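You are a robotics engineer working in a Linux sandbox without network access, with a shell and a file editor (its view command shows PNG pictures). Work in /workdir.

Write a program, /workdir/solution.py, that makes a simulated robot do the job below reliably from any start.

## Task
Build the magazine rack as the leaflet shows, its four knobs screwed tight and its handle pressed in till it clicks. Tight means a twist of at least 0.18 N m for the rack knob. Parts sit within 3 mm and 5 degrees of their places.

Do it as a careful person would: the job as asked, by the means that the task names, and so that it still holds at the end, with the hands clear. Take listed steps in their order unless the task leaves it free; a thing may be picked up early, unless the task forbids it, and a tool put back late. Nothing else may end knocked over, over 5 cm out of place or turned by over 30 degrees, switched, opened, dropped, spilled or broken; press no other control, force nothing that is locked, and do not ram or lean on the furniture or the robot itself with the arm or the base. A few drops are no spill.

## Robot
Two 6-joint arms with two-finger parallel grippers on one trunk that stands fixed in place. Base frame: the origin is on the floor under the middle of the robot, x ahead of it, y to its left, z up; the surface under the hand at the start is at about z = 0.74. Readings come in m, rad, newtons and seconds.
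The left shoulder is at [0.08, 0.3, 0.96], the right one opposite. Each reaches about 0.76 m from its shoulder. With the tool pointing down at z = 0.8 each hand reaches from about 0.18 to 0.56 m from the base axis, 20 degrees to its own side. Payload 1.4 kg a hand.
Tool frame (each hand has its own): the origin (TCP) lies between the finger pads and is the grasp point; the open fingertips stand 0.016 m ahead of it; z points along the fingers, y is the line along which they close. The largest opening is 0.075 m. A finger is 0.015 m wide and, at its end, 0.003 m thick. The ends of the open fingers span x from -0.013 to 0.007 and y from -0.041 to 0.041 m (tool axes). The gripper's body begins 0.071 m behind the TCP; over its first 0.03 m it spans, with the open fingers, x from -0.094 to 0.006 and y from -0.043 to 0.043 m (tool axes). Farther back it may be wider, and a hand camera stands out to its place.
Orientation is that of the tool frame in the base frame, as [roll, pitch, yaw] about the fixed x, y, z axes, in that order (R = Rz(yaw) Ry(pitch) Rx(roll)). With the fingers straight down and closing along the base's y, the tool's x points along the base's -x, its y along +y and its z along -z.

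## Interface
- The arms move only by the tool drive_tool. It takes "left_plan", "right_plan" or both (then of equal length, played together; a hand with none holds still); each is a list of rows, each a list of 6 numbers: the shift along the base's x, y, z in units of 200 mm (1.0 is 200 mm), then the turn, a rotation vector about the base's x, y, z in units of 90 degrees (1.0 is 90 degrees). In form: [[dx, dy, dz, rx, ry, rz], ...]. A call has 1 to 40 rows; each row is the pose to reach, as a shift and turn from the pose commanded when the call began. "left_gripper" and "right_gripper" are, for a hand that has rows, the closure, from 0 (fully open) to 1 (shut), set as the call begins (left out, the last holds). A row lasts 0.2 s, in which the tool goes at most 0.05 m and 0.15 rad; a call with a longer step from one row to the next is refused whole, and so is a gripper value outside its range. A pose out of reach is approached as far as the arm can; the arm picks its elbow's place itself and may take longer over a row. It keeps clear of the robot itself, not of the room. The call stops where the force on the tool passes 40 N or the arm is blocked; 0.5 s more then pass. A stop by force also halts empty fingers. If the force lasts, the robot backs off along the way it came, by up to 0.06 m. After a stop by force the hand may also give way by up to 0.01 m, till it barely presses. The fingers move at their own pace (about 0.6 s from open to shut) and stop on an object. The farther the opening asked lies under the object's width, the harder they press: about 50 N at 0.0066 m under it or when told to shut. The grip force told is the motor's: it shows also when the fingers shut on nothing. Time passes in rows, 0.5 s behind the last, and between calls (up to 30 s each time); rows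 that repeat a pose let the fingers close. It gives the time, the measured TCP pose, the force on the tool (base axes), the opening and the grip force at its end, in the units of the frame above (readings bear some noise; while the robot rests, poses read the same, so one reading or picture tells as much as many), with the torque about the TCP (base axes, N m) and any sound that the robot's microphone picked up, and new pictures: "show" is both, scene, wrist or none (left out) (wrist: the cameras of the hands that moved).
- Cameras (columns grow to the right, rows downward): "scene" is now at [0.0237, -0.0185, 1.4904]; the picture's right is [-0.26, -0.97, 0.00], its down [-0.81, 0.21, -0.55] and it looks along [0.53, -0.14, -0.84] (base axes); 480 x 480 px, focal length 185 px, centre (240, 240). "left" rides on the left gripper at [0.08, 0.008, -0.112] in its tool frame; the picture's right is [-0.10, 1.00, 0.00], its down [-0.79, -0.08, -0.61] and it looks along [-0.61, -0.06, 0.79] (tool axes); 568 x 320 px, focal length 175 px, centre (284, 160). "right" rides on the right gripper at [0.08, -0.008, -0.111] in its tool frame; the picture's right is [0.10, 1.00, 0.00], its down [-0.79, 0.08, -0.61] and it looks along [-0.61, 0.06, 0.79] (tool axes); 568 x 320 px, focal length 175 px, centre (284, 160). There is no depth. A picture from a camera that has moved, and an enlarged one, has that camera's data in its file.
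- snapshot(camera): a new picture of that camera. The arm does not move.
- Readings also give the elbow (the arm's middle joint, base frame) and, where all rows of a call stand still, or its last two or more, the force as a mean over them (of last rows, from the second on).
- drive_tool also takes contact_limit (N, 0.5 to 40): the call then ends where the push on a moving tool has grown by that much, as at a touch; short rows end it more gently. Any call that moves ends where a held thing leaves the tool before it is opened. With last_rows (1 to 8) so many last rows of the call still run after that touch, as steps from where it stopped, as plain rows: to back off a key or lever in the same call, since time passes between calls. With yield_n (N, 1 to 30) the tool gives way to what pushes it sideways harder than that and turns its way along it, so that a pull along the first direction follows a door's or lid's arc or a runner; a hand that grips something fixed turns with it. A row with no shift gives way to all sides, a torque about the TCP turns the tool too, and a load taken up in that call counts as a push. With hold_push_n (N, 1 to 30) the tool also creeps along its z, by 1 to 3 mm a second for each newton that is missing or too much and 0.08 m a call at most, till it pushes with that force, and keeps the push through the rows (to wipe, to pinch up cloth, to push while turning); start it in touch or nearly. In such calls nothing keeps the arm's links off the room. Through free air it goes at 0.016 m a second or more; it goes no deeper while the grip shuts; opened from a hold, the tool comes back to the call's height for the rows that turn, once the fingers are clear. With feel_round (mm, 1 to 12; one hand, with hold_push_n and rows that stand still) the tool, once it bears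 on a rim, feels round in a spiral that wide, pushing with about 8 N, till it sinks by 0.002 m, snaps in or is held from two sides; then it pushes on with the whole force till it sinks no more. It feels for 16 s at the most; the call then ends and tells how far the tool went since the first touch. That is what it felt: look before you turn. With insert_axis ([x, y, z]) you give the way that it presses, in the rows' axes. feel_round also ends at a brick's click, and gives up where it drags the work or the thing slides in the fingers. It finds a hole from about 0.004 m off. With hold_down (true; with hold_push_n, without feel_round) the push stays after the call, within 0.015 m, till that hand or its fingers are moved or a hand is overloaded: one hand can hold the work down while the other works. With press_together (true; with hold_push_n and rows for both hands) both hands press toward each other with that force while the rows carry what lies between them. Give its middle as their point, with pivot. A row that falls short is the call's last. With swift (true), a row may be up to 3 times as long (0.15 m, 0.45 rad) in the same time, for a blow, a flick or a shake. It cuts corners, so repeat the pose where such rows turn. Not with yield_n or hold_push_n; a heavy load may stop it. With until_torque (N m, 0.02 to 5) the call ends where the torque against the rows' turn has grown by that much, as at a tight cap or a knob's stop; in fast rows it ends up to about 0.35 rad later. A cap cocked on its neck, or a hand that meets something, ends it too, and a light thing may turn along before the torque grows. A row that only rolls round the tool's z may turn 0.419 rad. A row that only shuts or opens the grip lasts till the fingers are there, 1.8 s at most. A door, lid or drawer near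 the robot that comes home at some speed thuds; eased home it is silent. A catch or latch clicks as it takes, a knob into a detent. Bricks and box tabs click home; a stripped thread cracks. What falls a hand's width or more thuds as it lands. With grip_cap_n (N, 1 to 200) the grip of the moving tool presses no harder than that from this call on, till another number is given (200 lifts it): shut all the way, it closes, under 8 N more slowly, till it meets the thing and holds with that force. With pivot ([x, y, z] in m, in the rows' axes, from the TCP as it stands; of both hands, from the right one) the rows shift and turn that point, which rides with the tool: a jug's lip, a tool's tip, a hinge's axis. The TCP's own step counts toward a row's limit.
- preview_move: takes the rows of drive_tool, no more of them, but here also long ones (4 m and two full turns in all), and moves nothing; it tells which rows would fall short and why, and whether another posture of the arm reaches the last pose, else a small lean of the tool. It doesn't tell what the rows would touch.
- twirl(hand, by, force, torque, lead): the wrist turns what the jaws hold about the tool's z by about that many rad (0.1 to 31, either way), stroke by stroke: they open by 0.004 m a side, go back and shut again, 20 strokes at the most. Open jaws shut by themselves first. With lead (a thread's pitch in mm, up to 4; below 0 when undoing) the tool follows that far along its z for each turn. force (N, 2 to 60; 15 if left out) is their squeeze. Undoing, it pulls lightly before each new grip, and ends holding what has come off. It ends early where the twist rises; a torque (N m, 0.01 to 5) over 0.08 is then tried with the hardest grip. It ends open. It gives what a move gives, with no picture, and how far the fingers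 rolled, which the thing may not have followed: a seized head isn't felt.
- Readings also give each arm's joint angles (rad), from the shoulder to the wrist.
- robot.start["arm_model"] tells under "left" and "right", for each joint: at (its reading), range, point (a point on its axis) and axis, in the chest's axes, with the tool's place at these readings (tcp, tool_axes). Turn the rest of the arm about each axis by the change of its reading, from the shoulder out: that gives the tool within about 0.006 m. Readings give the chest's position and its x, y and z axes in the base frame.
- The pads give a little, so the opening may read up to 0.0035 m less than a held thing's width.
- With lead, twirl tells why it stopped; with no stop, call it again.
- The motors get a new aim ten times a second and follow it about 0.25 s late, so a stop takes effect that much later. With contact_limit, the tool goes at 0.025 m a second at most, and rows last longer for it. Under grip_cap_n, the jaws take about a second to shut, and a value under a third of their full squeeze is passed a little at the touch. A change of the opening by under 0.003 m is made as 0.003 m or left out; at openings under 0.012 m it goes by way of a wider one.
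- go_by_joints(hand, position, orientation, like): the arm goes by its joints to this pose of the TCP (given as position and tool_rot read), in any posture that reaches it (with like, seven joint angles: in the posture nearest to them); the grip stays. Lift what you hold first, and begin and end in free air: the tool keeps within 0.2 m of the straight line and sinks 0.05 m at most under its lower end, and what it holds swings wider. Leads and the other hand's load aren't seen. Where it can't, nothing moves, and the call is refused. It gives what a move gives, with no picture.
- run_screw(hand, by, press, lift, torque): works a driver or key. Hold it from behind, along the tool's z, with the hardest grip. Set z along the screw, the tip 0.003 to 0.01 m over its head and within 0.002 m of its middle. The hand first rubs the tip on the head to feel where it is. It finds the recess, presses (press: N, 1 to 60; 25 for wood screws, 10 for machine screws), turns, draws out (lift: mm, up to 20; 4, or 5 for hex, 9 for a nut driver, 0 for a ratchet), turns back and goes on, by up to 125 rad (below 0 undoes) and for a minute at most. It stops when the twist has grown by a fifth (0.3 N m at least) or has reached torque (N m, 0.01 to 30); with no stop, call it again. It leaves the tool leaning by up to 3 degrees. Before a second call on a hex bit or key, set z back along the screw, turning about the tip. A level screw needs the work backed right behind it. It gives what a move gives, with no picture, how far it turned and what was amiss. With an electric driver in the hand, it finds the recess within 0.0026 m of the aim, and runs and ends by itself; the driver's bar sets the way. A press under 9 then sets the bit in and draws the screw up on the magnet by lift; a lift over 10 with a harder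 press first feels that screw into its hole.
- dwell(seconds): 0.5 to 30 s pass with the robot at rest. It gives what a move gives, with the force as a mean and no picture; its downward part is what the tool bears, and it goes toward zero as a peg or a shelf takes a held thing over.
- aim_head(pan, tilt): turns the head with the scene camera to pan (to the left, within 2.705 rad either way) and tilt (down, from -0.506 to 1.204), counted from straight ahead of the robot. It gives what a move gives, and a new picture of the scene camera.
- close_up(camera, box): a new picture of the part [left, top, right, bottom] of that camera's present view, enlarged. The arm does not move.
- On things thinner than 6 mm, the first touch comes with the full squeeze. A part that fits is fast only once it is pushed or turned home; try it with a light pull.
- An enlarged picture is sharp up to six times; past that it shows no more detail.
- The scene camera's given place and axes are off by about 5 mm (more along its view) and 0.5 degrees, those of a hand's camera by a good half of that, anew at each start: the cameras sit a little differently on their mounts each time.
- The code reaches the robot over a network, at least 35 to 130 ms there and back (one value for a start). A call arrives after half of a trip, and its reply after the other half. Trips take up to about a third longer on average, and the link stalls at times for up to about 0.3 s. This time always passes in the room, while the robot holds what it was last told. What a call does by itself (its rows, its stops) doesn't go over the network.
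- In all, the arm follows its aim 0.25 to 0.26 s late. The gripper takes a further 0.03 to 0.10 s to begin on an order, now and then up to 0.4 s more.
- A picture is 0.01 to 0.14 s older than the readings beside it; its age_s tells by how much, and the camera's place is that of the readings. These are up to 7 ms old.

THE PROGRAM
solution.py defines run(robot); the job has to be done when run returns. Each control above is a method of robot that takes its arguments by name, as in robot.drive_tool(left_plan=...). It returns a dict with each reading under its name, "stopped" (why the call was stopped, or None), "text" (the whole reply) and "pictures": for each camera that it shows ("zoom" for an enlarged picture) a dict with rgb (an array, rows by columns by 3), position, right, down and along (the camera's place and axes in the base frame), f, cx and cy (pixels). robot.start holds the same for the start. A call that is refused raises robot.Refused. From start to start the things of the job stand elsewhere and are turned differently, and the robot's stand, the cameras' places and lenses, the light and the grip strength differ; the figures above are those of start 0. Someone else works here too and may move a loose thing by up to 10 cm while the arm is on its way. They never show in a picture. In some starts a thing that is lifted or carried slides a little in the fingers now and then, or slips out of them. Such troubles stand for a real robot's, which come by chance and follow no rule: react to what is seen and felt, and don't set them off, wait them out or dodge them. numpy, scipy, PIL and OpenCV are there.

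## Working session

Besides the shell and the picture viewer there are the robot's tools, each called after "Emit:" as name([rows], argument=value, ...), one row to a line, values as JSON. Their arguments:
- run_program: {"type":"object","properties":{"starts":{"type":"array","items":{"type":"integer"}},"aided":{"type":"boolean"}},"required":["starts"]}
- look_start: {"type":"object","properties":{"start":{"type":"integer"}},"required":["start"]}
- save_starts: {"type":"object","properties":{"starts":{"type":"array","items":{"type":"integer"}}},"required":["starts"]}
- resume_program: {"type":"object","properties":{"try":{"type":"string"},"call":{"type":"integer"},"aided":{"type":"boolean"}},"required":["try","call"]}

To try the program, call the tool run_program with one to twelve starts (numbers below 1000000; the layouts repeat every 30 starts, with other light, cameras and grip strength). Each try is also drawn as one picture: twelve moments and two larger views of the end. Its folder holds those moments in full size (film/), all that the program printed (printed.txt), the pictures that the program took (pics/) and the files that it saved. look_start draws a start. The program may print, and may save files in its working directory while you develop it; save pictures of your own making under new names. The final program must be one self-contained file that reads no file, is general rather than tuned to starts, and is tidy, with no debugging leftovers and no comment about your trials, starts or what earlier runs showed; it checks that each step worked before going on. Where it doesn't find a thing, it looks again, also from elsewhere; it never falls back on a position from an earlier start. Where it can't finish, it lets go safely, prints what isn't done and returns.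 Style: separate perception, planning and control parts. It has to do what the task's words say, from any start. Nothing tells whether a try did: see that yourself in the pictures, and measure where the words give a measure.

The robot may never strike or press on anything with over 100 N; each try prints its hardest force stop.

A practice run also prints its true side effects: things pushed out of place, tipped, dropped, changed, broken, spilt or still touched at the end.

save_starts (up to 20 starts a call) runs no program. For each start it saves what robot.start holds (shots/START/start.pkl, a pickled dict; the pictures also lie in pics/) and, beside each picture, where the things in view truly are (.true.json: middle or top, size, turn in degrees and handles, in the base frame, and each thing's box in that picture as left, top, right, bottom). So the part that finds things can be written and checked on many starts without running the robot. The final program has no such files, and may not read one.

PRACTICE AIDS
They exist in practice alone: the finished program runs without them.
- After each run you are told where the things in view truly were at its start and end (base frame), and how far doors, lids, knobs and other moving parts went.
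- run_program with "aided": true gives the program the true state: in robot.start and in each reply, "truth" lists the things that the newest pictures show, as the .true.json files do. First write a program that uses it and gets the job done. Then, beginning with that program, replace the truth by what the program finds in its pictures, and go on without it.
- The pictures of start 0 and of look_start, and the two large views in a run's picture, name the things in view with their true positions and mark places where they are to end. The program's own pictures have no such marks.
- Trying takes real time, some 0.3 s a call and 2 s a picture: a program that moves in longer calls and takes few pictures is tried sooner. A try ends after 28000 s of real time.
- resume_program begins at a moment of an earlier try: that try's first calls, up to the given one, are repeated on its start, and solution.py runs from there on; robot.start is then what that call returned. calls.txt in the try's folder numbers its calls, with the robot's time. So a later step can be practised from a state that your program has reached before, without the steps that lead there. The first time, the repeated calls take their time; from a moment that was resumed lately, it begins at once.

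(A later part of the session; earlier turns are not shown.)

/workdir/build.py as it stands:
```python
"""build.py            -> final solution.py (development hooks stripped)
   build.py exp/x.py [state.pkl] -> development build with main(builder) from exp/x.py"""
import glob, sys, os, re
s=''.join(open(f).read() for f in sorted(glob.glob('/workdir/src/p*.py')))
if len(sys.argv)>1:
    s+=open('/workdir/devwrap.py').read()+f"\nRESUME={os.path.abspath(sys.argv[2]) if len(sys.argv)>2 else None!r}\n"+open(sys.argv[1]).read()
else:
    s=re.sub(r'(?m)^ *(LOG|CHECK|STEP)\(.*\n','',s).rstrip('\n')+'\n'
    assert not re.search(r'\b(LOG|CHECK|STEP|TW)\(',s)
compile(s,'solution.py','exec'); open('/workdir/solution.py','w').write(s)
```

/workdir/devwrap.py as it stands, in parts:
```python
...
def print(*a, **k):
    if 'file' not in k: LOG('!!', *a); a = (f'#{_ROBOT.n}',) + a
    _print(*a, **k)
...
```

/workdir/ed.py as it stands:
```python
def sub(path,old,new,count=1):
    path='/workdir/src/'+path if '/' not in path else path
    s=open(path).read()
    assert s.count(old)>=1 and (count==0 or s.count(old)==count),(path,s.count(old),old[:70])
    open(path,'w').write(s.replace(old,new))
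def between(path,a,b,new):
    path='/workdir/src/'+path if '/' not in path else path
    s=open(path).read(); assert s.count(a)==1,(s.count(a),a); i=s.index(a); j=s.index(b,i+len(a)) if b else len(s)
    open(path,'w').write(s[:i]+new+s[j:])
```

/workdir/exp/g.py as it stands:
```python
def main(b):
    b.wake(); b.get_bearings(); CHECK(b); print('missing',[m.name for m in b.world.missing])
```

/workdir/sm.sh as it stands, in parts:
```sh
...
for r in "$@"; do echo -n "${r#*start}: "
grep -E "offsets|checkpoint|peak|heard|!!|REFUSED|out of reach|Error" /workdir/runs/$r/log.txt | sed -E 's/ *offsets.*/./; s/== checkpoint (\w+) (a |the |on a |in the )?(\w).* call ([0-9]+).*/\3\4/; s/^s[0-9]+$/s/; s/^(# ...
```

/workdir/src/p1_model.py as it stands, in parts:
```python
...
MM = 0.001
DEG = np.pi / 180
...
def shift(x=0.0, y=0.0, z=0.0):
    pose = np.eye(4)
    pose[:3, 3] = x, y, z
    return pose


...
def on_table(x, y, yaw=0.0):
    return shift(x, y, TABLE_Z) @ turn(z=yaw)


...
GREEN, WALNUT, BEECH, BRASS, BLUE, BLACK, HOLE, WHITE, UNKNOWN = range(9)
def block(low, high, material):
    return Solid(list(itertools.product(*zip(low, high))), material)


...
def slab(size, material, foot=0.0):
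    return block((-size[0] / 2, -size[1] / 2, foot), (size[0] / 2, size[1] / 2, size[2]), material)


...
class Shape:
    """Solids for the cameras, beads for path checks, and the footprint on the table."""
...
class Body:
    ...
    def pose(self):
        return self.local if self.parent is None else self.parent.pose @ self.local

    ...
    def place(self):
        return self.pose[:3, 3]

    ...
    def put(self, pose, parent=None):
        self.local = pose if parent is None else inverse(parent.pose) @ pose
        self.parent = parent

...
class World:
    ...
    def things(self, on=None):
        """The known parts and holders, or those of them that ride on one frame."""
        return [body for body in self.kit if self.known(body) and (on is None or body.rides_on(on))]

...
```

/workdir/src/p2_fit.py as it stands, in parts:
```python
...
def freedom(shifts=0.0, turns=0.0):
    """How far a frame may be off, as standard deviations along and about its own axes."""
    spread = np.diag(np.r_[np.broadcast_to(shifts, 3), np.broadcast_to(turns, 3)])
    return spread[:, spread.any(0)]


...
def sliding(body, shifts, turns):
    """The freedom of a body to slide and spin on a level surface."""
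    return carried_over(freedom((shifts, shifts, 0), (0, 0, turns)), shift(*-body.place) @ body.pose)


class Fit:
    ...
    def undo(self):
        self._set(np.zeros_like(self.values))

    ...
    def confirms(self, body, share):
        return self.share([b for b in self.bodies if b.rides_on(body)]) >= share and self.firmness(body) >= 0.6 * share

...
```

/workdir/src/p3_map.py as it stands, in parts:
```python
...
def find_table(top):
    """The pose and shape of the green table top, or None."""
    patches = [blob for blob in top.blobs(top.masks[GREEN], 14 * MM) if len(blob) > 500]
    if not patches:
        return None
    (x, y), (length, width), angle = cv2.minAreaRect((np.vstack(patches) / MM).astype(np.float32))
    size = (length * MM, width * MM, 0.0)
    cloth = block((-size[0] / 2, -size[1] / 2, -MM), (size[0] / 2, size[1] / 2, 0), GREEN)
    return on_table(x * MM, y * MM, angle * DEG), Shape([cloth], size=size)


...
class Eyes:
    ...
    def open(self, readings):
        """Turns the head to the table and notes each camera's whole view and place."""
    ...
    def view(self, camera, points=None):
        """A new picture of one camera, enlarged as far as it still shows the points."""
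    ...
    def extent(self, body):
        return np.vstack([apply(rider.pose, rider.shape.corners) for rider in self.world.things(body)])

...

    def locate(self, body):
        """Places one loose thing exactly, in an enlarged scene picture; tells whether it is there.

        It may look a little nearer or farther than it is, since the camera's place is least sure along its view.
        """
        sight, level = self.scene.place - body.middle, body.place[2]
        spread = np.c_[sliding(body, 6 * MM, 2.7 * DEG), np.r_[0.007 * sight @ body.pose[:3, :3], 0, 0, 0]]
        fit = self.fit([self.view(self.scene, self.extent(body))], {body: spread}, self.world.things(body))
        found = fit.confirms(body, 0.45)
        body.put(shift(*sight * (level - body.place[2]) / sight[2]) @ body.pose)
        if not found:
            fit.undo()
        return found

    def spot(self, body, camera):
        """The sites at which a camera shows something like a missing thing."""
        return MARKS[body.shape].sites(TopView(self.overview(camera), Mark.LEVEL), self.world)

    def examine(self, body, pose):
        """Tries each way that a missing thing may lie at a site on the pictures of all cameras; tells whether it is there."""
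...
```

Emit:
run_program(starts=[44,41,90,91,92,93,94,95,97,105,107,109], aided=true)

```text
start 44: the program ran to its end; ended at 39 s after 29 calls; force stops 0; side effects: none; picture: runs/025_start44/film.png
truly, at the start (base frame, m): magazine rack base middle [0.525, -0.063, 0.823], turned -94.0 degrees; spindle middle [0.46, 0.359, 0.817], turned -96.0 degrees; spindle middle [0.455, 0.311, 0.817], turned -96.0 degrees; spindle middle [0.45, 0.263, 0.817], turned -96.0 degrees; spindle middle [0.445, 0.215, 0.817], turned -96.0 degrees; spindle middle [0.52, 0.352, 0.817], turned -96.0 degrees; spindle middle [0.515, 0.304, 0.817], turned -96.0 degrees; spindle middle [0.509, 0.257, 0.817], turned -96.0 degrees; spindle middle [0.504, 0.209, 0.817], turned -96.0 degrees; rack rail middle [0.466, -0.278, 0.75], turned -2.0 degrees; rack rail middle [0.495, -0.327, 0.75], turned 0.0 degrees; rack knob middle [0.578, 0.133, 0.751], turned -122.0 degrees; rack knob middle [0.38, -0.156, 0.751], turned 93.0 degrees; rack knob middle [0.396, -0.1, 0.751], turned -98.0 degrees; rack knob middle [0.333, -0.211, 0.751], turned 47.0 degrees; rack handle middle [0.507, -0.457, 0.861], turned 34.0 degrees
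truly, at the end (base frame, m): magazine rack base middle [0.525, -0.063, 0.823], turned -94.0 degrees; spindle middle [0.46, 0.359, 0.817], turned -96.0 degrees; spindle middle [0.455, 0.311, 0.817], turned -96.0 degrees; spindle middle [0.45, 0.263, 0.817], turned -96.0 degrees; spindle middle [0.445, 0.215, 0.817], turned -96.0 degrees; spindle middle [0.52, 0.352, 0.817], turned -96.0 degrees; spindle middle [0.515, 0.304, 0.817], turned -96.0 degrees; spindle middle [0.509, 0.257, 0.817], turned -96.0 degrees; spindle middle [0.504, 0.209, 0.817], turned -96.0 degrees; rack rail middle [0.466, -0.278, 0.75], turned -2.0 degrees; rack rail middle [0.495, -0.327, 0.75], turned 0.0 degrees; rack knob middle [0.578, 0.133, 0.751], turned -122.0 degrees; rack knob middle [0.38, -0.156, 0.751], turned 93.0 degrees; rack knob middle [0.396, -0.1, 0.751], turned -98.0 degrees; rack knob middle [0.333, -0.211, 0.751], turned 47.0 degrees; rack handle middle [0.507, -0.457, 0.861], turned 34.0 degrees
#29 missing []

start 41: the program ran to its end; ended at 36 s after 29 calls; force stops 0; side effects: none; picture: runs/025_start41/film.png
truly, at the start (base frame, m): magazine rack base middle [0.589, -0.033, 0.823], turned -92.0 degrees; spindle middle [0.46, 0.352, 0.817], turned -88.0 degrees; spindle middle [0.461, 0.304, 0.817], turned -88.0 degrees; spindle middle [0.463, 0.256, 0.817], turned -88.0 degrees; spindle middle [0.464, 0.208, 0.817], turned -88.0 degrees; spindle middle [0.519, 0.354, 0.817], turned -88.0 degrees; spindle middle [0.521, 0.306, 0.817], turned -88.0 degrees; spindle middle [0.523, 0.258, 0.817], turned -88.0 degrees; spindle middle [0.524, 0.21, 0.817], turned -88.0 degrees; rack rail middle [0.49, -0.247, 0.75], turned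 -5.0 degrees; rack rail middle [0.513, -0.365, 0.75], turned -3.0 degrees; rack knob middle [0.404, -0.106, 0.751], turned -153.0 degrees; rack knob middle [0.464, 0.153, 0.751], turned -3.0 degrees; rack knob middle [0.349, -0.023, 0.751], turned 150.0 degrees; rack knob middle [0.371, 0.041, 0.751], turned -42.0 degrees; rack handle middle [0.518, -0.442, 0.861], turned 1.0 degrees
truly, at the end (base frame, m): magazine rack base middle [0.589, -0.033, 0.823], turned -92.0 degrees; spindle middle [0.46, 0.352, 0.817], turned -88.0 degrees; spindle middle [0.461, 0.304, 0.817], turned -88.0 degrees; spindle middle [0.463, 0.256, 0.817], turned -88.0 degrees; spindle middle [0.464, 0.208, 0.817], turned -88.0 degrees; spindle middle [0.519, 0.354, 0.817], turned -88.0 degrees; spindle middle [0.521, 0.306, 0.817], turned -88.0 degrees; spindle middle [0.523, 0.258, 0.817], turned -88.0 degrees; spindle middle [0.524, 0.21, 0.817], turned -88.0 degrees; rack rail middle [0.49, -0.247, 0.75], turned -5.0 degrees; rack rail middle [0.513, -0.365, 0.75], turned -3.0 degrees; rack knob middle [0.404, -0.106, 0.751], turned -153.0 degrees; rack knob middle [0.464, 0.153, 0.751], turned -3.0 degrees; rack knob middle [0.349, -0.023, 0.751], turned 150.0 degrees; rack knob middle [0.371, 0.041, 0.751], turned -42.0 degrees; rack handle middle [0.518, -0.442, 0.861], turned 1.0 degrees
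#29 missing []

start 90: the program ran to its end; ended at 42 s after 42 calls; force stops 0; side effects: none; picture: runs/025_start90/film.png
truly, at the start (base frame, m): magazine rack base middle [0.455, -0.1, 0.823], turned -90.0 degrees; spindle middle [0.506, 0.286, 0.817], turned -128.0 degrees; spindle middle [0.476, 0.248, 0.817], turned -128.0 degrees; spindle middle [0.447, 0.211, 0.817], turned -128.0 degrees; spindle middle [0.417, 0.173, 0.817], turned -128.0 degrees; spindle middle [0.553, 0.249, 0.817], turned -128.0 degrees; spindle middle [0.523, 0.211, 0.817], turned -128.0 degrees; spindle middle [0.494, 0.173, 0.817], turned -128.0 degrees; spindle middle [0.464, 0.136, 0.817], turned -128.0 degrees; rack rail middle [0.422, -0.305, 0.75], turned 1.0 degrees; rack rail middle [0.471, -0.379, 0.75], turned 0.0 degrees; rack knob middle [0.304, 0.178, 0.751], turned 12.0 degrees; rack knob middle [0.298, 0.074, 0.751], turned 49.0 degrees; rack knob middle [0.309, -0.1, 0.751], turned 73.0 degrees; rack knob middle [0.619, -0.15, 0.751], turned -166.0 degrees; rack handle middle [0.509, -0.458, 0.861], turned -8.0 degrees
truly, at the end (base frame, m): magazine rack base middle [0.455, -0.1, 0.823], turned -90.0 degrees; spindle middle [0.506, 0.286, 0.817], turned -128.0 degrees; spindle middle [0.476, 0.248, 0.817], turned -128.0 degrees; spindle middle [0.447, 0.211, 0.817], turned -128.0 degrees; spindle middle [0.417, 0.173, 0.817], turned -128.0 degrees; spindle middle [0.553, 0.249, 0.817], turned -128.0 degrees; spindle middle [0.523, 0.211, 0.817], turned -128.0 degrees; spindle middle [0.494, 0.173, 0.817], turned -128.0 degrees; spindle middle [0.464, 0.136, 0.817], turned -128.0 degrees; rack rail middle [0.422, -0.305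, 0.75], turned 1.0 degrees; rack rail middle [0.471, -0.379, 0.75], turned 0.0 degrees; rack knob middle [0.304, 0.178, 0.751], turned 12.0 degrees; rack knob middle [0.298, 0.074, 0.751], turned 49.0 degrees; rack knob middle [0.309, -0.1, 0.751], turned 73.0 degrees; rack knob middle [0.619, -0.15, 0.751], turned -166.0 degrees; rack handle middle [0.509, -0.458, 0.861], turned -8.0 degrees
#42 missing []

start 91: the program ran to its end; ended at 38 s after 29 calls; force stops 0; side effects: none; picture: runs/025_start91/film.png
truly, at the start (base frame, m): magazine rack base middle [0.505, 0.0, 0.823], turned -90.0 degrees; spindle middle [0.352, 0.365, 0.817], turned -53.0 degrees; spindle middle [0.381, 0.327, 0.817], turned -53.0 degrees; spindle middle [0.41, 0.288, 0.817], turned -53.0 degrees; spindle middle [0.439, 0.25, 0.817], turned -53.0 degrees; spindle middle [0.399, 0.401, 0.817], turned -53.0 degrees; spindle middle [0.428, 0.363, 0.817], turned -53.0 degrees; spindle middle [0.457, 0.325, 0.817], turned -53.0 degrees; spindle middle [0.486, 0.287, 0.817], turned -53.0 degrees; rack rail middle [0.504, -0.213, 0.75], turned 7.0 degrees; rack rail middle [0.507, -0.274, 0.75], turned 1.0 degrees; rack knob middle [0.347, 0.147, 0.751], turned -140.0 degrees; rack knob middle [0.386, -0.032, 0.751], turned 174.0 degrees; rack knob middle [0.347, -0.099, 0.751], turned 83.0 degrees; rack knob middle [0.679, -0.066, 0.751], turned 96.0 degrees; rack handle middle [0.52, -0.348, 0.861], turned 1.0 degrees
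truly, at the end (base frame, m): magazine rack base middle [0.505, 0.0, 0.823], turned -90.0 degrees; spindle middle [0.352, 0.365, 0.817], turned -53.0 degrees; spindle middle [0.381, 0.327, 0.817], turned -53.0 degrees; spindle middle [0.41, 0.288, 0.817], turned -53.0 degrees; spindle middle [0.439, 0.25, 0.817], turned -53.0 degrees; spindle middle [0.399, 0.401, 0.817], turned -53.0 degrees; spindle middle [0.428, 0.363, 0.817], turned -53.0 degrees; spindle middle [0.457, 0.325, 0.817], turned -53.0 degrees; spindle middle [0.486, 0.287, 0.817], turned -53.0 degrees; rack rail middle [0.504, -0.213, 0.75], turned 7.0 degrees; rack rail middle [0.507, -0.274, 0.75], turned 1.0 degrees; rack knob middle [0.347, 0.147, 0.751], turned -140.0 degrees; rack knob middle [0.386, -0.032, 0.751], turned 174.0 degrees; rack knob middle [0.347, -0.099, 0.751], turned 83.0 degrees; rack knob middle [0.679, -0.066, 0.751], turned 96.0 degrees; rack handle middle [0.52, -0.348, 0.861], turned 1.0 degrees
#29 missing []

start 92: the program ran to its end; ended at 38 s after 29 calls; force stops 0; side effects: none; picture: runs/025_start92/film.png
truly, at the start (base frame, m): magazine rack base middle [0.569, 0.012, 0.823], turned -84.0 degrees; spindle middle [0.455, 0.385, 0.817], turned -122.0 degrees; spindle middle [0.429, 0.345, 0.817], turned -122.0 degrees; spindle middle [0.403, 0.304, 0.817], turned -122.0 degrees; spindle middle [0.378, 0.264, 0.817], turned -122.0 degrees; spindle middle [0.505, 0.353, 0.817], turned -122.0 degrees; spindle middle [0.48, 0.313, 0.817], turned -122.0 degrees; spindle middle [0.454, 0.272, 0.817], turned -122.0 degrees; spindle middle [0.428, 0.232, 0.817], turned -122.0 degrees; rack rail middle [0.459, -0.191, 0.75],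 turned -2.0 degrees; rack rail middle [0.468, -0.271, 0.75], turned -2.0 degrees; rack knob middle [0.422, -0.098, 0.751], turned 84.0 degrees; rack knob middle [0.395, -0.032, 0.751], turned 111.0 degrees; rack knob middle [0.336, 0.058, 0.751], turned -169.0 degrees; rack knob middle [0.369, -0.098, 0.751], turned -89.0 degrees; rack handle middle [0.486, -0.381, 0.861], turned 21.0 degrees
truly, at the end (base frame, m): magazine rack base middle [0.569, 0.012, 0.823], turned -84.0 degrees; spindle middle [0.455, 0.385, 0.817], turned -122.0 degrees; spindle middle [0.429, 0.345, 0.817], turned -122.0 degrees; spindle middle [0.403, 0.304, 0.817], turned -122.0 degrees; spindle middle [0.378, 0.264, 0.817], turned -122.0 degrees; spindle middle [0.505, 0.353, 0.817], turned -122.0 degrees; spindle middle [0.48, 0.313, 0.817], turned -122.0 degrees; spindle middle [0.454, 0.272, 0.817], turned -122.0 degrees; spindle middle [0.428, 0.232, 0.817], turned -122.0 degrees; rack rail middle [0.459, -0.191, 0.75], turned -2.0 degrees; rack rail middle [0.468, -0.271, 0.75], turned -2.0 degrees; rack knob middle [0.422, -0.098, 0.751], turned 84.0 degrees; rack knob middle [0.395, -0.032, 0.751], turned 111.0 degrees; rack knob middle [0.336, 0.058, 0.751], turned -169.0 degrees; rack knob middle [0.369, -0.098, 0.751], turned -89.0 degrees; rack handle middle [0.486, -0.381, 0.861], turned 21.0 degrees
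#29 missing []

start 93: the program ran to its end; ended at 37 s after 29 calls; force stops 0; side effects: none; picture: runs/025_start93/film.png
truly, at the start (base frame, m): magazine rack base middle [0.509, -0.018, 0.823], turned 96.0 degrees; spindle middle [0.465, 0.395, 0.817], turned -65.0 degrees; spindle middle [0.485, 0.351, 0.817], turned -65.0 degrees; spindle middle [0.506, 0.308, 0.817], turned -65.0 degrees; spindle middle [0.527, 0.265, 0.817], turned -65.0 degrees; spindle middle [0.519, 0.421, 0.817], turned -65.0 degrees; spindle middle [0.54, 0.377, 0.817], turned -65.0 degrees; spindle middle [0.56, 0.334, 0.817], turned -65.0 degrees; spindle middle [0.581, 0.291, 0.817], turned -65.0 degrees; rack rail middle [0.495, -0.215, 0.75], turned 0.0 degrees; rack rail middle [0.501, -0.314, 0.75], turned 2.0 degrees; rack knob middle [0.461, 0.183, 0.751], turned -155.0 degrees; rack knob middle [0.321, 0.181, 0.751], turned 29.0 degrees; rack knob middle [0.365, 0.043, 0.751], turned 81.0 degrees; rack knob middle [0.378, -0.058, 0.751], turned -60.0 degrees; rack handle middle [0.436, -0.385, 0.861], turned 2.0 degrees
truly, at the end (base frame, m): magazine rack base middle [0.509, -0.018, 0.823], turned 96.0 degrees; spindle middle [0.465, 0.395, 0.817], turned -65.0 degrees; spindle middle [0.485, 0.351, 0.817], turned -65.0 degrees; spindle middle [0.506, 0.308, 0.817], turned -65.0 degrees; spindle middle [0.527, 0.265, 0.817], turned -65.0 degrees; spindle middle [0.519, 0.421, 0.817], turned -65.0 degrees; spindle middle [0.54, 0.377, 0.817], turned -65.0 degrees; spindle middle [0.56, 0.334, 0.817], turned -65.0 degrees; spindle middle [0.581, 0.291, 0.817], turned -65.0 degrees; rack rail middle [0.495, -0.215, 0.75], turned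 0.0 degrees; rack rail middle [0.501, -0.314, 0.75], turned 2.0 degrees; rack knob middle [0.461, 0.183, 0.751], turned -155.0 degrees; rack knob middle [0.321, 0.181, 0.751], turned 29.0 degrees; rack knob middle [0.365, 0.043, 0.751], turned 81.0 degrees; rack knob middle [0.378, -0.058, 0.751], turned -60.0 degrees; rack handle middle [0.436, -0.385, 0.861], turned 2.0 degrees
#29 missing []

start 94: the program ran to its end; ended at 42 s after 41 calls; force stops 0; side effects: none; picture: runs/025_start94/film.png
truly, at the start (base frame, m): magazine rack base middle [0.564, 0.092, 0.823], turned 17.0 degrees; spindle middle [0.431, 0.412, 0.817], turned -67.0 degrees; spindle middle [0.45, 0.368, 0.817], turned -67.0 degrees; spindle middle [0.469, 0.324, 0.817], turned -67.0 degrees; spindle middle [0.488, 0.28, 0.817], turned -67.0 degrees; spindle middle [0.486, 0.436, 0.817], turned -67.0 degrees; spindle middle [0.505, 0.392, 0.817], turned -67.0 degrees; spindle middle [0.524, 0.348, 0.817], turned -67.0 degrees; spindle middle [0.543, 0.304, 0.817], turned -67.0 degrees; rack rail middle [0.561, -0.159, 0.75], turned -10.0 degrees; rack rail middle [0.565, -0.242, 0.75], turned -2.0 degrees; rack knob middle [0.61, 0.289, 0.751], turned -93.0 degrees; rack knob middle [0.359, 0.356, 0.751], turned 88.0 degrees; rack knob middle [0.542, -0.088, 0.751], turned -89.0 degrees; rack knob middle [0.4, -0.086, 0.751], turned -68.0 degrees; rack handle middle [0.492, -0.347, 0.862], turned 16.0 degrees
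truly, at the end (base frame, m): magazine rack base middle [0.564, 0.092, 0.823], turned 17.0 degrees; spindle middle [0.431, 0.412, 0.817], turned -67.0 degrees; spindle middle [0.45, 0.368, 0.817], turned -67.0 degrees; spindle middle [0.469, 0.324, 0.817], turned -67.0 degrees; spindle middle [0.488, 0.28, 0.817], turned -67.0 degrees; spindle middle [0.486, 0.436, 0.817], turned -67.0 degrees; spindle middle [0.505, 0.392, 0.817], turned -67.0 degrees; spindle middle [0.524, 0.348, 0.817], turned -67.0 degrees; spindle middle [0.543, 0.304, 0.817], turned -67.0 degrees; rack rail middle [0.561, -0.159, 0.75], turned -10.0 degrees; rack rail middle [0.565, -0.242, 0.75], turned -2.0 degrees; rack knob middle [0.61, 0.289, 0.751], turned -93.0 degrees; rack knob middle [0.359, 0.356, 0.751], turned 88.0 degrees; rack knob middle [0.542, -0.088, 0.751], turned -89.0 degrees; rack knob middle [0.4, -0.086, 0.751], turned -68.0 degrees; rack handle middle [0.492, -0.347, 0.862], turned 16.0 degrees
#41 missing ['handle stand']

start 95: the program ran to its end; ended at 35 s after 29 calls; force stops 0; side effects: none; picture: runs/025_start95/film.png
truly, at the start (base frame, m): magazine rack base middle [0.539, 0.0, 0.823], turned 79.0 degrees; spindle middle [0.467, 0.373, 0.817], turned -121.0 degrees; spindle middle [0.442, 0.332, 0.817], turned -121.0 degrees; spindle middle [0.417, 0.291, 0.817], turned -121.0 degrees; spindle middle [0.543, 0.383, 0.817], turned -121.0 degrees; spindle middle [0.518, 0.342, 0.817], turned -121.0 degrees; spindle middle [0.493, 0.301, 0.817], turned -121.0 degrees; spindle middle [0.468, 0.26, 0.817], turned -121.0 degrees; rack rail middle [0.502, -0.211, 0.75], turned -1.0 degrees; rack rail middle [0.409, -0.28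, 0.75], turned 6.0 degrees; rack knob middle [0.37, 0.161, 0.751], turned -122.0 degrees; rack knob middle [0.278, -0.129, 0.751], turned -123.0 degrees; rack knob middle [0.319, 0.165, 0.751], turned -98.0 degrees; rack knob middle [0.389, -0.151, 0.751], turned 66.0 degrees; rack handle middle [0.576, -0.382, 0.861], turned -10.0 degrees; spindle holder middle [0.48, 0.337, 0.756], turned -121.0 degrees
truly, at the end (base frame, m): magazine rack base middle [0.539, 0.0, 0.823], turned 79.0 degrees; spindle middle [0.491, 0.414, 0.817], turned -121.0 degrees; spindle middle [0.467, 0.373, 0.817], turned -121.0 degrees; spindle middle [0.442, 0.332, 0.817], turned -121.0 degrees; spindle middle [0.417, 0.291, 0.817], turned -121.0 degrees; spindle middle [0.543, 0.383, 0.817], turned -121.0 degrees; spindle middle [0.518, 0.342, 0.817], turned -121.0 degrees; spindle middle [0.493, 0.301, 0.817], turned -121.0 degrees; spindle middle [0.468, 0.26, 0.817], turned -121.0 degrees; rack rail middle [0.502, -0.211, 0.75], turned -1.0 degrees; rack rail middle [0.409, -0.28, 0.75], turned 6.0 degrees; rack knob middle [0.37, 0.161, 0.751], turned -122.0 degrees; rack knob middle [0.278, -0.129, 0.751], turned -123.0 degrees; rack knob middle [0.319, 0.165, 0.751], turned -98.0 degrees; rack knob middle [0.389, -0.151, 0.751], turned 66.0 degrees; rack handle middle [0.576, -0.382, 0.861], turned -10.0 degrees
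#29 missing []

start 97: the program ran to its end; ended at 37 s after 29 calls; force stops 0; side effects: none; picture: runs/025_start97/film.png
truly, at the start (base frame, m): magazine rack base middle [0.495, -0.099, 0.823], turned -103.0 degrees; spindle middle [0.405, 0.272, 0.817], turned -59.0 degrees; spindle middle [0.43, 0.231, 0.817], turned -59.0 degrees; spindle middle [0.454, 0.189, 0.817], turned -59.0 degrees; spindle middle [0.479, 0.148, 0.817], turned -59.0 degrees; spindle middle [0.457, 0.303, 0.817], turned -59.0 degrees; spindle middle [0.481, 0.261, 0.817], turned -59.0 degrees; spindle middle [0.506, 0.22, 0.817], turned -59.0 degrees; spindle middle [0.53, 0.179, 0.817], turned -59.0 degrees; rack rail middle [0.55, -0.333, 0.75], turned 1.0 degrees; rack rail middle [0.428, -0.385, 0.75], turned -2.0 degrees; rack knob middle [0.33, 0.076, 0.751], turned -119.0 degrees; rack knob middle [0.297, 0.176, 0.751], turned 47.0 degrees; rack knob middle [0.284, -0.021, 0.751], turned 93.0 degrees; rack knob middle [0.342, -0.023, 0.751], turned -79.0 degrees; rack handle middle [0.534, -0.458, 0.861], turned -5.0 degrees
truly, at the end (base frame, m): magazine rack base middle [0.495, -0.099, 0.823], turned -103.0 degrees; spindle middle [0.405, 0.272, 0.817], turned -59.0 degrees; spindle middle [0.43, 0.231, 0.817], turned -59.0 degrees; spindle middle [0.454, 0.189, 0.817], turned -59.0 degrees; spindle middle [0.479, 0.148, 0.817], turned -59.0 degrees; spindle middle [0.457, 0.303, 0.817], turned -59.0 degrees; spindle middle [0.481, 0.261, 0.817], turned -59.0 degrees; spindle middle [0.506, 0.22, 0.817], turned -59.0 degrees; spindle middle [0.53, 0.179, 0.817], turned -59.0 degrees; rack rail middle [0.55, -0.333, 0.75], turned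 1.0 degrees; rack rail middle [0.428, -0.385, 0.75], turned -2.0 degrees; rack knob middle [0.33, 0.076, 0.751], turned -119.0 degrees; rack knob middle [0.297, 0.176, 0.751], turned 47.0 degrees; rack knob middle [0.284, -0.021, 0.751], turned 93.0 degrees; rack knob middle [0.342, -0.023, 0.751], turned -79.0 degrees; rack handle middle [0.534, -0.458, 0.861], turned -5.0 degrees
#29 missing []

start 105: the program ran to its end; ended at 44 s after 39 calls; force stops 0; side effects: none; picture: runs/025_start105/film.png
truly, at the start (base frame, m): magazine rack base middle [0.529, 0.069, 0.823], turned 172.0 degrees; spindle middle [0.408, 0.41, 0.817], turned -87.0 degrees; spindle middle [0.411, 0.362, 0.817], turned -87.0 degrees; spindle middle [0.414, 0.315, 0.817], turned -87.0 degrees; spindle middle [0.416, 0.267, 0.817], turned -87.0 degrees; spindle middle [0.468, 0.414, 0.817], turned -87.0 degrees; spindle middle [0.471, 0.366, 0.817], turned -87.0 degrees; spindle middle [0.473, 0.318, 0.817], turned -87.0 degrees; spindle middle [0.476, 0.27, 0.817], turned -87.0 degrees; rack rail middle [0.46, -0.221, 0.75], turned 0.0 degrees; rack rail middle [0.482, -0.271, 0.75], turned -3.0 degrees; rack knob middle [0.325, 0.31, 0.751], turned 95.0 degrees; rack knob middle [0.327, 0.211, 0.751], turned 5.0 degrees; rack knob middle [0.523, -0.07, 0.751], turned 174.0 degrees; rack knob middle [0.598, -0.098, 0.751], turned -20.0 degrees; rack handle middle [0.457, -0.37, 0.862], turned -11.0 degrees
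truly, at the end (base frame, m): magazine rack base middle [0.529, 0.069, 0.823], turned 172.0 degrees; spindle middle [0.408, 0.41, 0.817], turned -87.0 degrees; spindle middle [0.411, 0.362, 0.817], turned -87.0 degrees; spindle middle [0.414, 0.315, 0.817], turned -87.0 degrees; spindle middle [0.416, 0.267, 0.817], turned -87.0 degrees; spindle middle [0.468, 0.414, 0.817], turned -87.0 degrees; spindle middle [0.471, 0.366, 0.817], turned -87.0 degrees; spindle middle [0.473, 0.318, 0.817], turned -87.0 degrees; spindle middle [0.476, 0.27, 0.817], turned -87.0 degrees; rack rail middle [0.46, -0.221, 0.75], turned 0.0 degrees; rack rail middle [0.482, -0.271, 0.75], turned -3.0 degrees; rack knob middle [0.325, 0.31, 0.751], turned 95.0 degrees; rack knob middle [0.327, 0.211, 0.751], turned 5.0 degrees; rack knob middle [0.523, -0.07, 0.751], turned 174.0 degrees; rack knob middle [0.598, -0.098, 0.751], turned -20.0 degrees; rack handle middle [0.457, -0.37, 0.862], turned -11.0 degrees
#39 missing ['handle stand']

start 107: the program ran to its end; ended at 39 s after 29 calls; force stops 0; side effects: none; picture: runs/025_start107/film.png
truly, at the start (base frame, m): magazine rack base middle [0.535, -0.026, 0.823], turned -85.0 degrees; spindle middle [0.491, 0.424, 0.817], turned -113.0 degrees; spindle middle [0.472, 0.38, 0.817], turned -113.0 degrees; spindle middle [0.454, 0.336, 0.817], turned -113.0 degrees; spindle middle [0.435, 0.291, 0.817], turned -113.0 degrees; spindle middle [0.546, 0.4, 0.817], turned -113.0 degrees; spindle middle [0.528, 0.356, 0.817], turned -113.0 degrees; spindle middle [0.509, 0.312, 0.817], turned -113.0 degrees; spindle middle [0.49, 0.268, 0.817], turned -113.0 degrees; rack rail middle [0.504, -0.231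, 0.75], turned 3.0 degrees; rack rail middle [0.495, -0.277, 0.75], turned 0.0 degrees; rack knob middle [0.539, 0.204, 0.751], turned 171.0 degrees; rack knob middle [0.343, 0.107, 0.751], turned -15.0 degrees; rack knob middle [0.413, 0.184, 0.751], turned 21.0 degrees; rack knob middle [0.38, -0.099, 0.751], turned -46.0 degrees; rack handle middle [0.443, -0.381, 0.861], turned -8.0 degrees
truly, at the end (base frame, m): magazine rack base middle [0.535, -0.026, 0.823], turned -85.0 degrees; spindle middle [0.491, 0.424, 0.817], turned -113.0 degrees; spindle middle [0.472, 0.38, 0.817], turned -113.0 degrees; spindle middle [0.454, 0.336, 0.817], turned -113.0 degrees; spindle middle [0.435, 0.291, 0.817], turned -113.0 degrees; spindle middle [0.546, 0.4, 0.817], turned -113.0 degrees; spindle middle [0.528, 0.356, 0.817], turned -113.0 degrees; spindle middle [0.509, 0.312, 0.817], turned -113.0 degrees; spindle middle [0.49, 0.268, 0.817], turned -113.0 degrees; rack rail middle [0.504, -0.231, 0.75], turned 3.0 degrees; rack rail middle [0.495, -0.277, 0.75], turned 0.0 degrees; rack knob middle [0.539, 0.204, 0.751], turned 171.0 degrees; rack knob middle [0.343, 0.107, 0.751], turned -15.0 degrees; rack knob middle [0.413, 0.184, 0.751], turned 21.0 degrees; rack knob middle [0.38, -0.099, 0.751], turned -46.0 degrees; rack handle middle [0.443, -0.381, 0.861], turned -8.0 degrees
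#29 missing []

start 109: the program ran to its end; ended at 37 s after 29 calls; force stops 0; side effects: none; picture: runs/025_start109/film.png
truly, at the start (base frame, m): magazine rack base middle [0.485, 0.016, 0.823], turned -99.0 degrees; spindle middle [0.423, 0.333, 0.817], turned -68.0 degrees; spindle middle [0.441, 0.289, 0.817], turned -68.0 degrees; spindle middle [0.459, 0.244, 0.817], turned -68.0 degrees; spindle middle [0.479, 0.356, 0.817], turned -68.0 degrees; spindle middle [0.497, 0.311, 0.817], turned -68.0 degrees; spindle middle [0.514, 0.267, 0.817], turned -68.0 degrees; rack rail middle [0.542, -0.21, 0.75], turned -180.0 degrees; rack rail middle [0.558, -0.264, 0.75], turned -2.0 degrees; rack knob middle [0.328, 0.151, 0.751], turned -4.0 degrees; rack knob middle [0.334, 0.064, 0.751], turned 63.0 degrees; rack knob middle [0.334, 0.235, 0.751], turned 144.0 degrees; rack knob middle [0.339, -0.179, 0.751], turned 112.0 degrees; rack handle middle [0.439, -0.395, 0.861], turned -28.0 degrees; handle holder middle [0.439, -0.395, 0.763], turned -28.0 degrees; spindle holder middle [0.46, 0.322, 0.756], turned -68.0 degrees
truly, at the end (base frame, m): magazine rack base middle [0.485, 0.016, 0.823], turned -99.0 degrees; spindle middle [0.405, 0.378, 0.817], turned -68.0 degrees; spindle middle [0.423, 0.333, 0.817], turned -68.0 degrees; spindle middle [0.441, 0.289, 0.817], turned -68.0 degrees; spindle middle [0.459, 0.244, 0.817], turned -68.0 degrees; spindle middle [0.461, 0.4, 0.817], turned -68.0 degrees; spindle middle [0.479, 0.356, 0.817], turned -68.0 degrees; spindle middle [0.497, 0.311, 0.817], turned -68.0 degrees; spindle middle [0.514, 0.267, 0.817], turned -68.0 degrees; rack rail middle [0.542, -0.21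, 0.75], turned -180.0 degrees; rack rail middle [0.558, -0.264, 0.75], turned -2.0 degrees; rack knob middle [0.328, 0.151, 0.751], turned -4.0 degrees; rack knob middle [0.334, 0.064, 0.751], turned 63.0 degrees; rack knob middle [0.334, 0.235, 0.751], turned 144.0 degrees; rack knob middle [0.339, -0.179, 0.751], turned 112.0 degrees; rack handle middle [0.439, -0.395, 0.861], turned -28.0 degrees
#29 missing []
```

```bash
cd /workdir && for s in 44 41 90 91 92 93 94 95 97 105 107 109; do echo -n "$s: "; grep -E "fits/[0-9]+ [0-9.]+s \[\([0-9]+, [0-9]+\)\] (base|handle|spindle|rail)" runs/025_start$s/log.txt | sed -E 's/ *fits\/([0-9]+) .*\] (.)[a-z ]*\[.*\]\(([0-9]+), ([0-9]+)\)/\1\2 \3\/\4/' | tr '\n' ' '; echo; done; ./py - <<'E'
import cv2,numpy as np
ims=[cv2.resize(cv2.imread(f'runs/025_start{s}/fits/{n}.jpg'),(520,520),interpolation=cv2.INTER_AREA) for s,n in ((94,8),(105,8),(90,8))]
cv2.imwrite('pics/m.png',np.hstack(ims))
E
```

```text
44: 7b 379/385~0.97 8h 253/293~0.32 9s 223/239~0.82 10r 70/70~0.92 11r 70/70~0.93 
41: 7b 421/440~0.93 8h 241/312~0.72 9s 296/306~0.91 10r 112/116~0.91 11r 118/118~0.95 
90: 7b 379/430~0.83 8h 215/264~0.26 9h 119/271~0.25 10h 38/291~0.10 11s 39/268~0.09 12s 204/233~0.88 13r 100/102~0.90 14r 101/102~0.91 28h 273/299~0.92 
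91: 7b 430/438~0.97 8h 278/298~0.79 9s 246/247~0.93 10r 112/112~0.94 11r 111/111~0.94 
92: 7b 429/445~0.93 8h 298/320~0.90 9s 280/301~0.90 10r 107/118~0.88 11r 120/120~0.95 
93: 7b 422/428~0.98 8h 281/302~0.93 9s 224/229~0.92 10r 97/98~0.93 11r 101/101~0.94 
94: 7b 322/353~0.89 8h 206/274~0.04 9h 205/276~0.07 10h 24/321~0.08 11s 14/258~0.09 12s 217/238~0.86 13r 73/73~0.93 14r 71/71~0.89 26h 212/313~0.07 27h 213/290~0.04 28h 38/301~0.08 
95: 7b 368/383~0.95 8h 228/252~0.82 9s 203/227~0.80 10r 66/66~0.91 11r 74/74~0.93 
97: 7b 410/413~0.98 8h 254/303~0.65 9s 212/227~0.88 10r 101/102~0.94 11r 115/115~0.95 
105: 7b 355/367~0.95 8h 173/254~0.08 9h 35/317~0.06 10h 73/299~0.09 11s 217/235~0.89 12r 72/72~0.92 13r 72/72~0.92 24h 175/256~0.04 25h 75/263~0.10 26h 32/286~0.09 
107: 7b 426/436~0.96 8h 261/296~0.73 9s 295/300~0.89 10r 113/115~0.93 11r 114/117~0.94 
109: 7b 415/431~0.95 8h 246/278~0.84 9s 226/234~0.86 10r 97/99~0.93 11r 101/101~0.93 
```

View /workdir/pics/m.png

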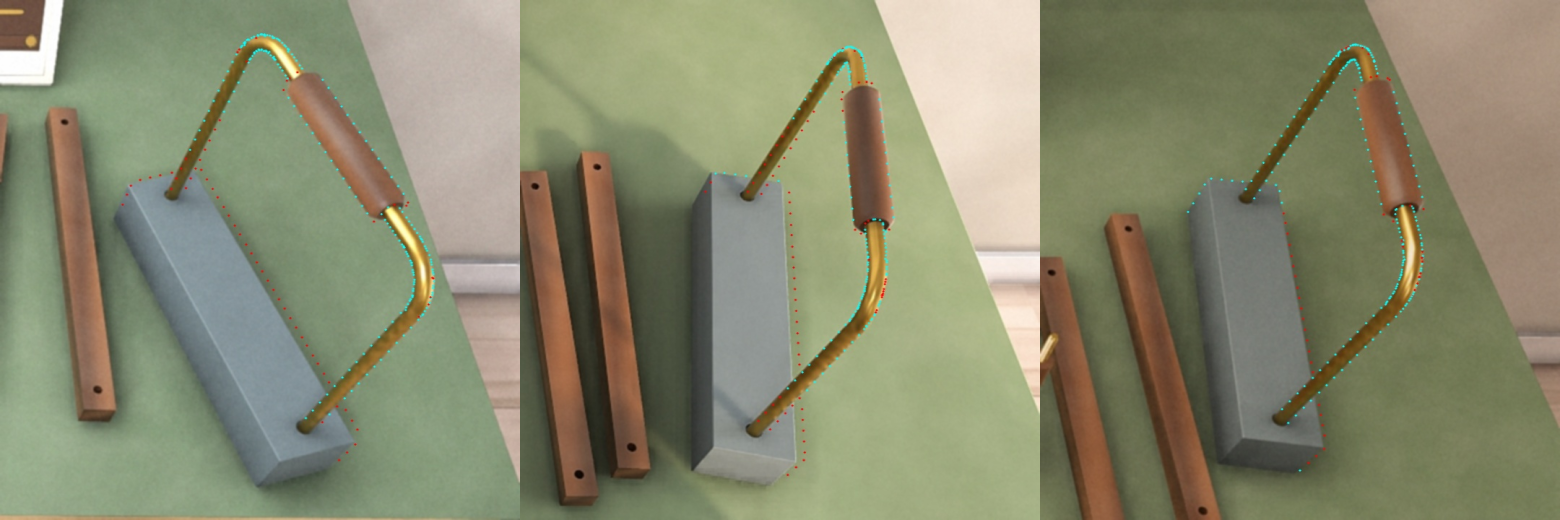

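```bash
cd /workdir && grep -h "truth handle" runs/025_start{90,44,41,97}/log.txt; ./py - <<'E'
import json,glob
for s in range(20):
    for f in glob.glob(f'shots/{s}/**/*scene*.true.json',recursive=True):
        j=json.load(open(f)); j=j if isinstance(j,list) else j.get('things',j)
        print(s,[(t['name'][:11],t.get('tilt')) for t in j if t.get('tilt')],end='; ')
E
cat > exp/e.py <<'E'
from ed import *
between('p3_map.py','    def locate(self','    def spot(','''    def locate(self, body):
        """Places one loose thing exactly, in an enlarged scene picture; tells whether it is there.

        It may look a little nearer or farther than it is, and the handle may lean in its stand.
        """
        world, views = self.world, [self.view(self.scene, self.extent(body))]
        sight, level = self.scene.place - body.middle, body.place[2]
        spread = np.c_[sliding(body, 6 * MM, 2.7 * DEG), np.r_[0.007 * sight @ body.pose[:3, :3], 0, 0, 0]]
        leaning = {world.handle: freedom(0, (1.5 * DEG, 0, 0))} if body is world.stand is world.handle.parent else {}
        fits = [self.fit(views, {body: spread}, [rider for rider in world.things(body) if rider not in leaning])]
        fits += [self.fit(views, {**leaning, body: 0.3 * spread}, world.things(body))]
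        body.put(shift(*sight * (level - body.place[2]) / sight[2]) @ body.pose)
        if fits[-1].confirms(body, 0.45):
            return True
        for fit in reversed(fits):
            fit.undo()
        return False

''')
sub('p3_map.py','''    """The pose and shape of the green table top, or None."""''','''    """The pose and shape of the green table top, or None. The shape lies a little low, so as to hide nothing."""''')
sub('p3_map.py','''    cloth = block((-size[0] / 2, -size[1] / 2, -MM), (size[0] / 2, size[1] / 2, 0), GREEN)
    return on_table(x * MM, y * MM, angle * DEG), Shape([cloth], size=size)''','''    return on_table(x * MM, y * MM, angle * DEG), Shape([slab((*size[:2], -10 * MM), GREEN, -11 * MM)], size=size)''')
E
./py exp/e.py; ./py build.py exp/g.py
```

```text
   truth handle at [ 509. -458.  861.] err [5.8 3.7 0.5] yaw -7.7/-8.0 tilt 0.0/0
   truth handle at [ 507. -457.  861.] err [3.  1.8 0.5] yaw 34.1/34.0 tilt 0.0/0
   truth handle at [ 518. -442.  861.] err [3.4 7.8 0.5] yaw 1.2/1.0 tilt 0.0/0
   truth handle at [ 534. -458.  861.] err [-6.1 -6.2  0.5] yaw -5.2/-5.0 tilt 0.0/0
0 []; 1 []; 2 []; 3 []; 4 [('rack handle', 1)]; 5 []; 6 []; 7 []; 8 []; 9 []; 10 []; 11 []; 12 []; 13 []; 14 []; 15 [('rack handle', 1)]; 16 []; 17 []; 18 []; 19 []; 
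```

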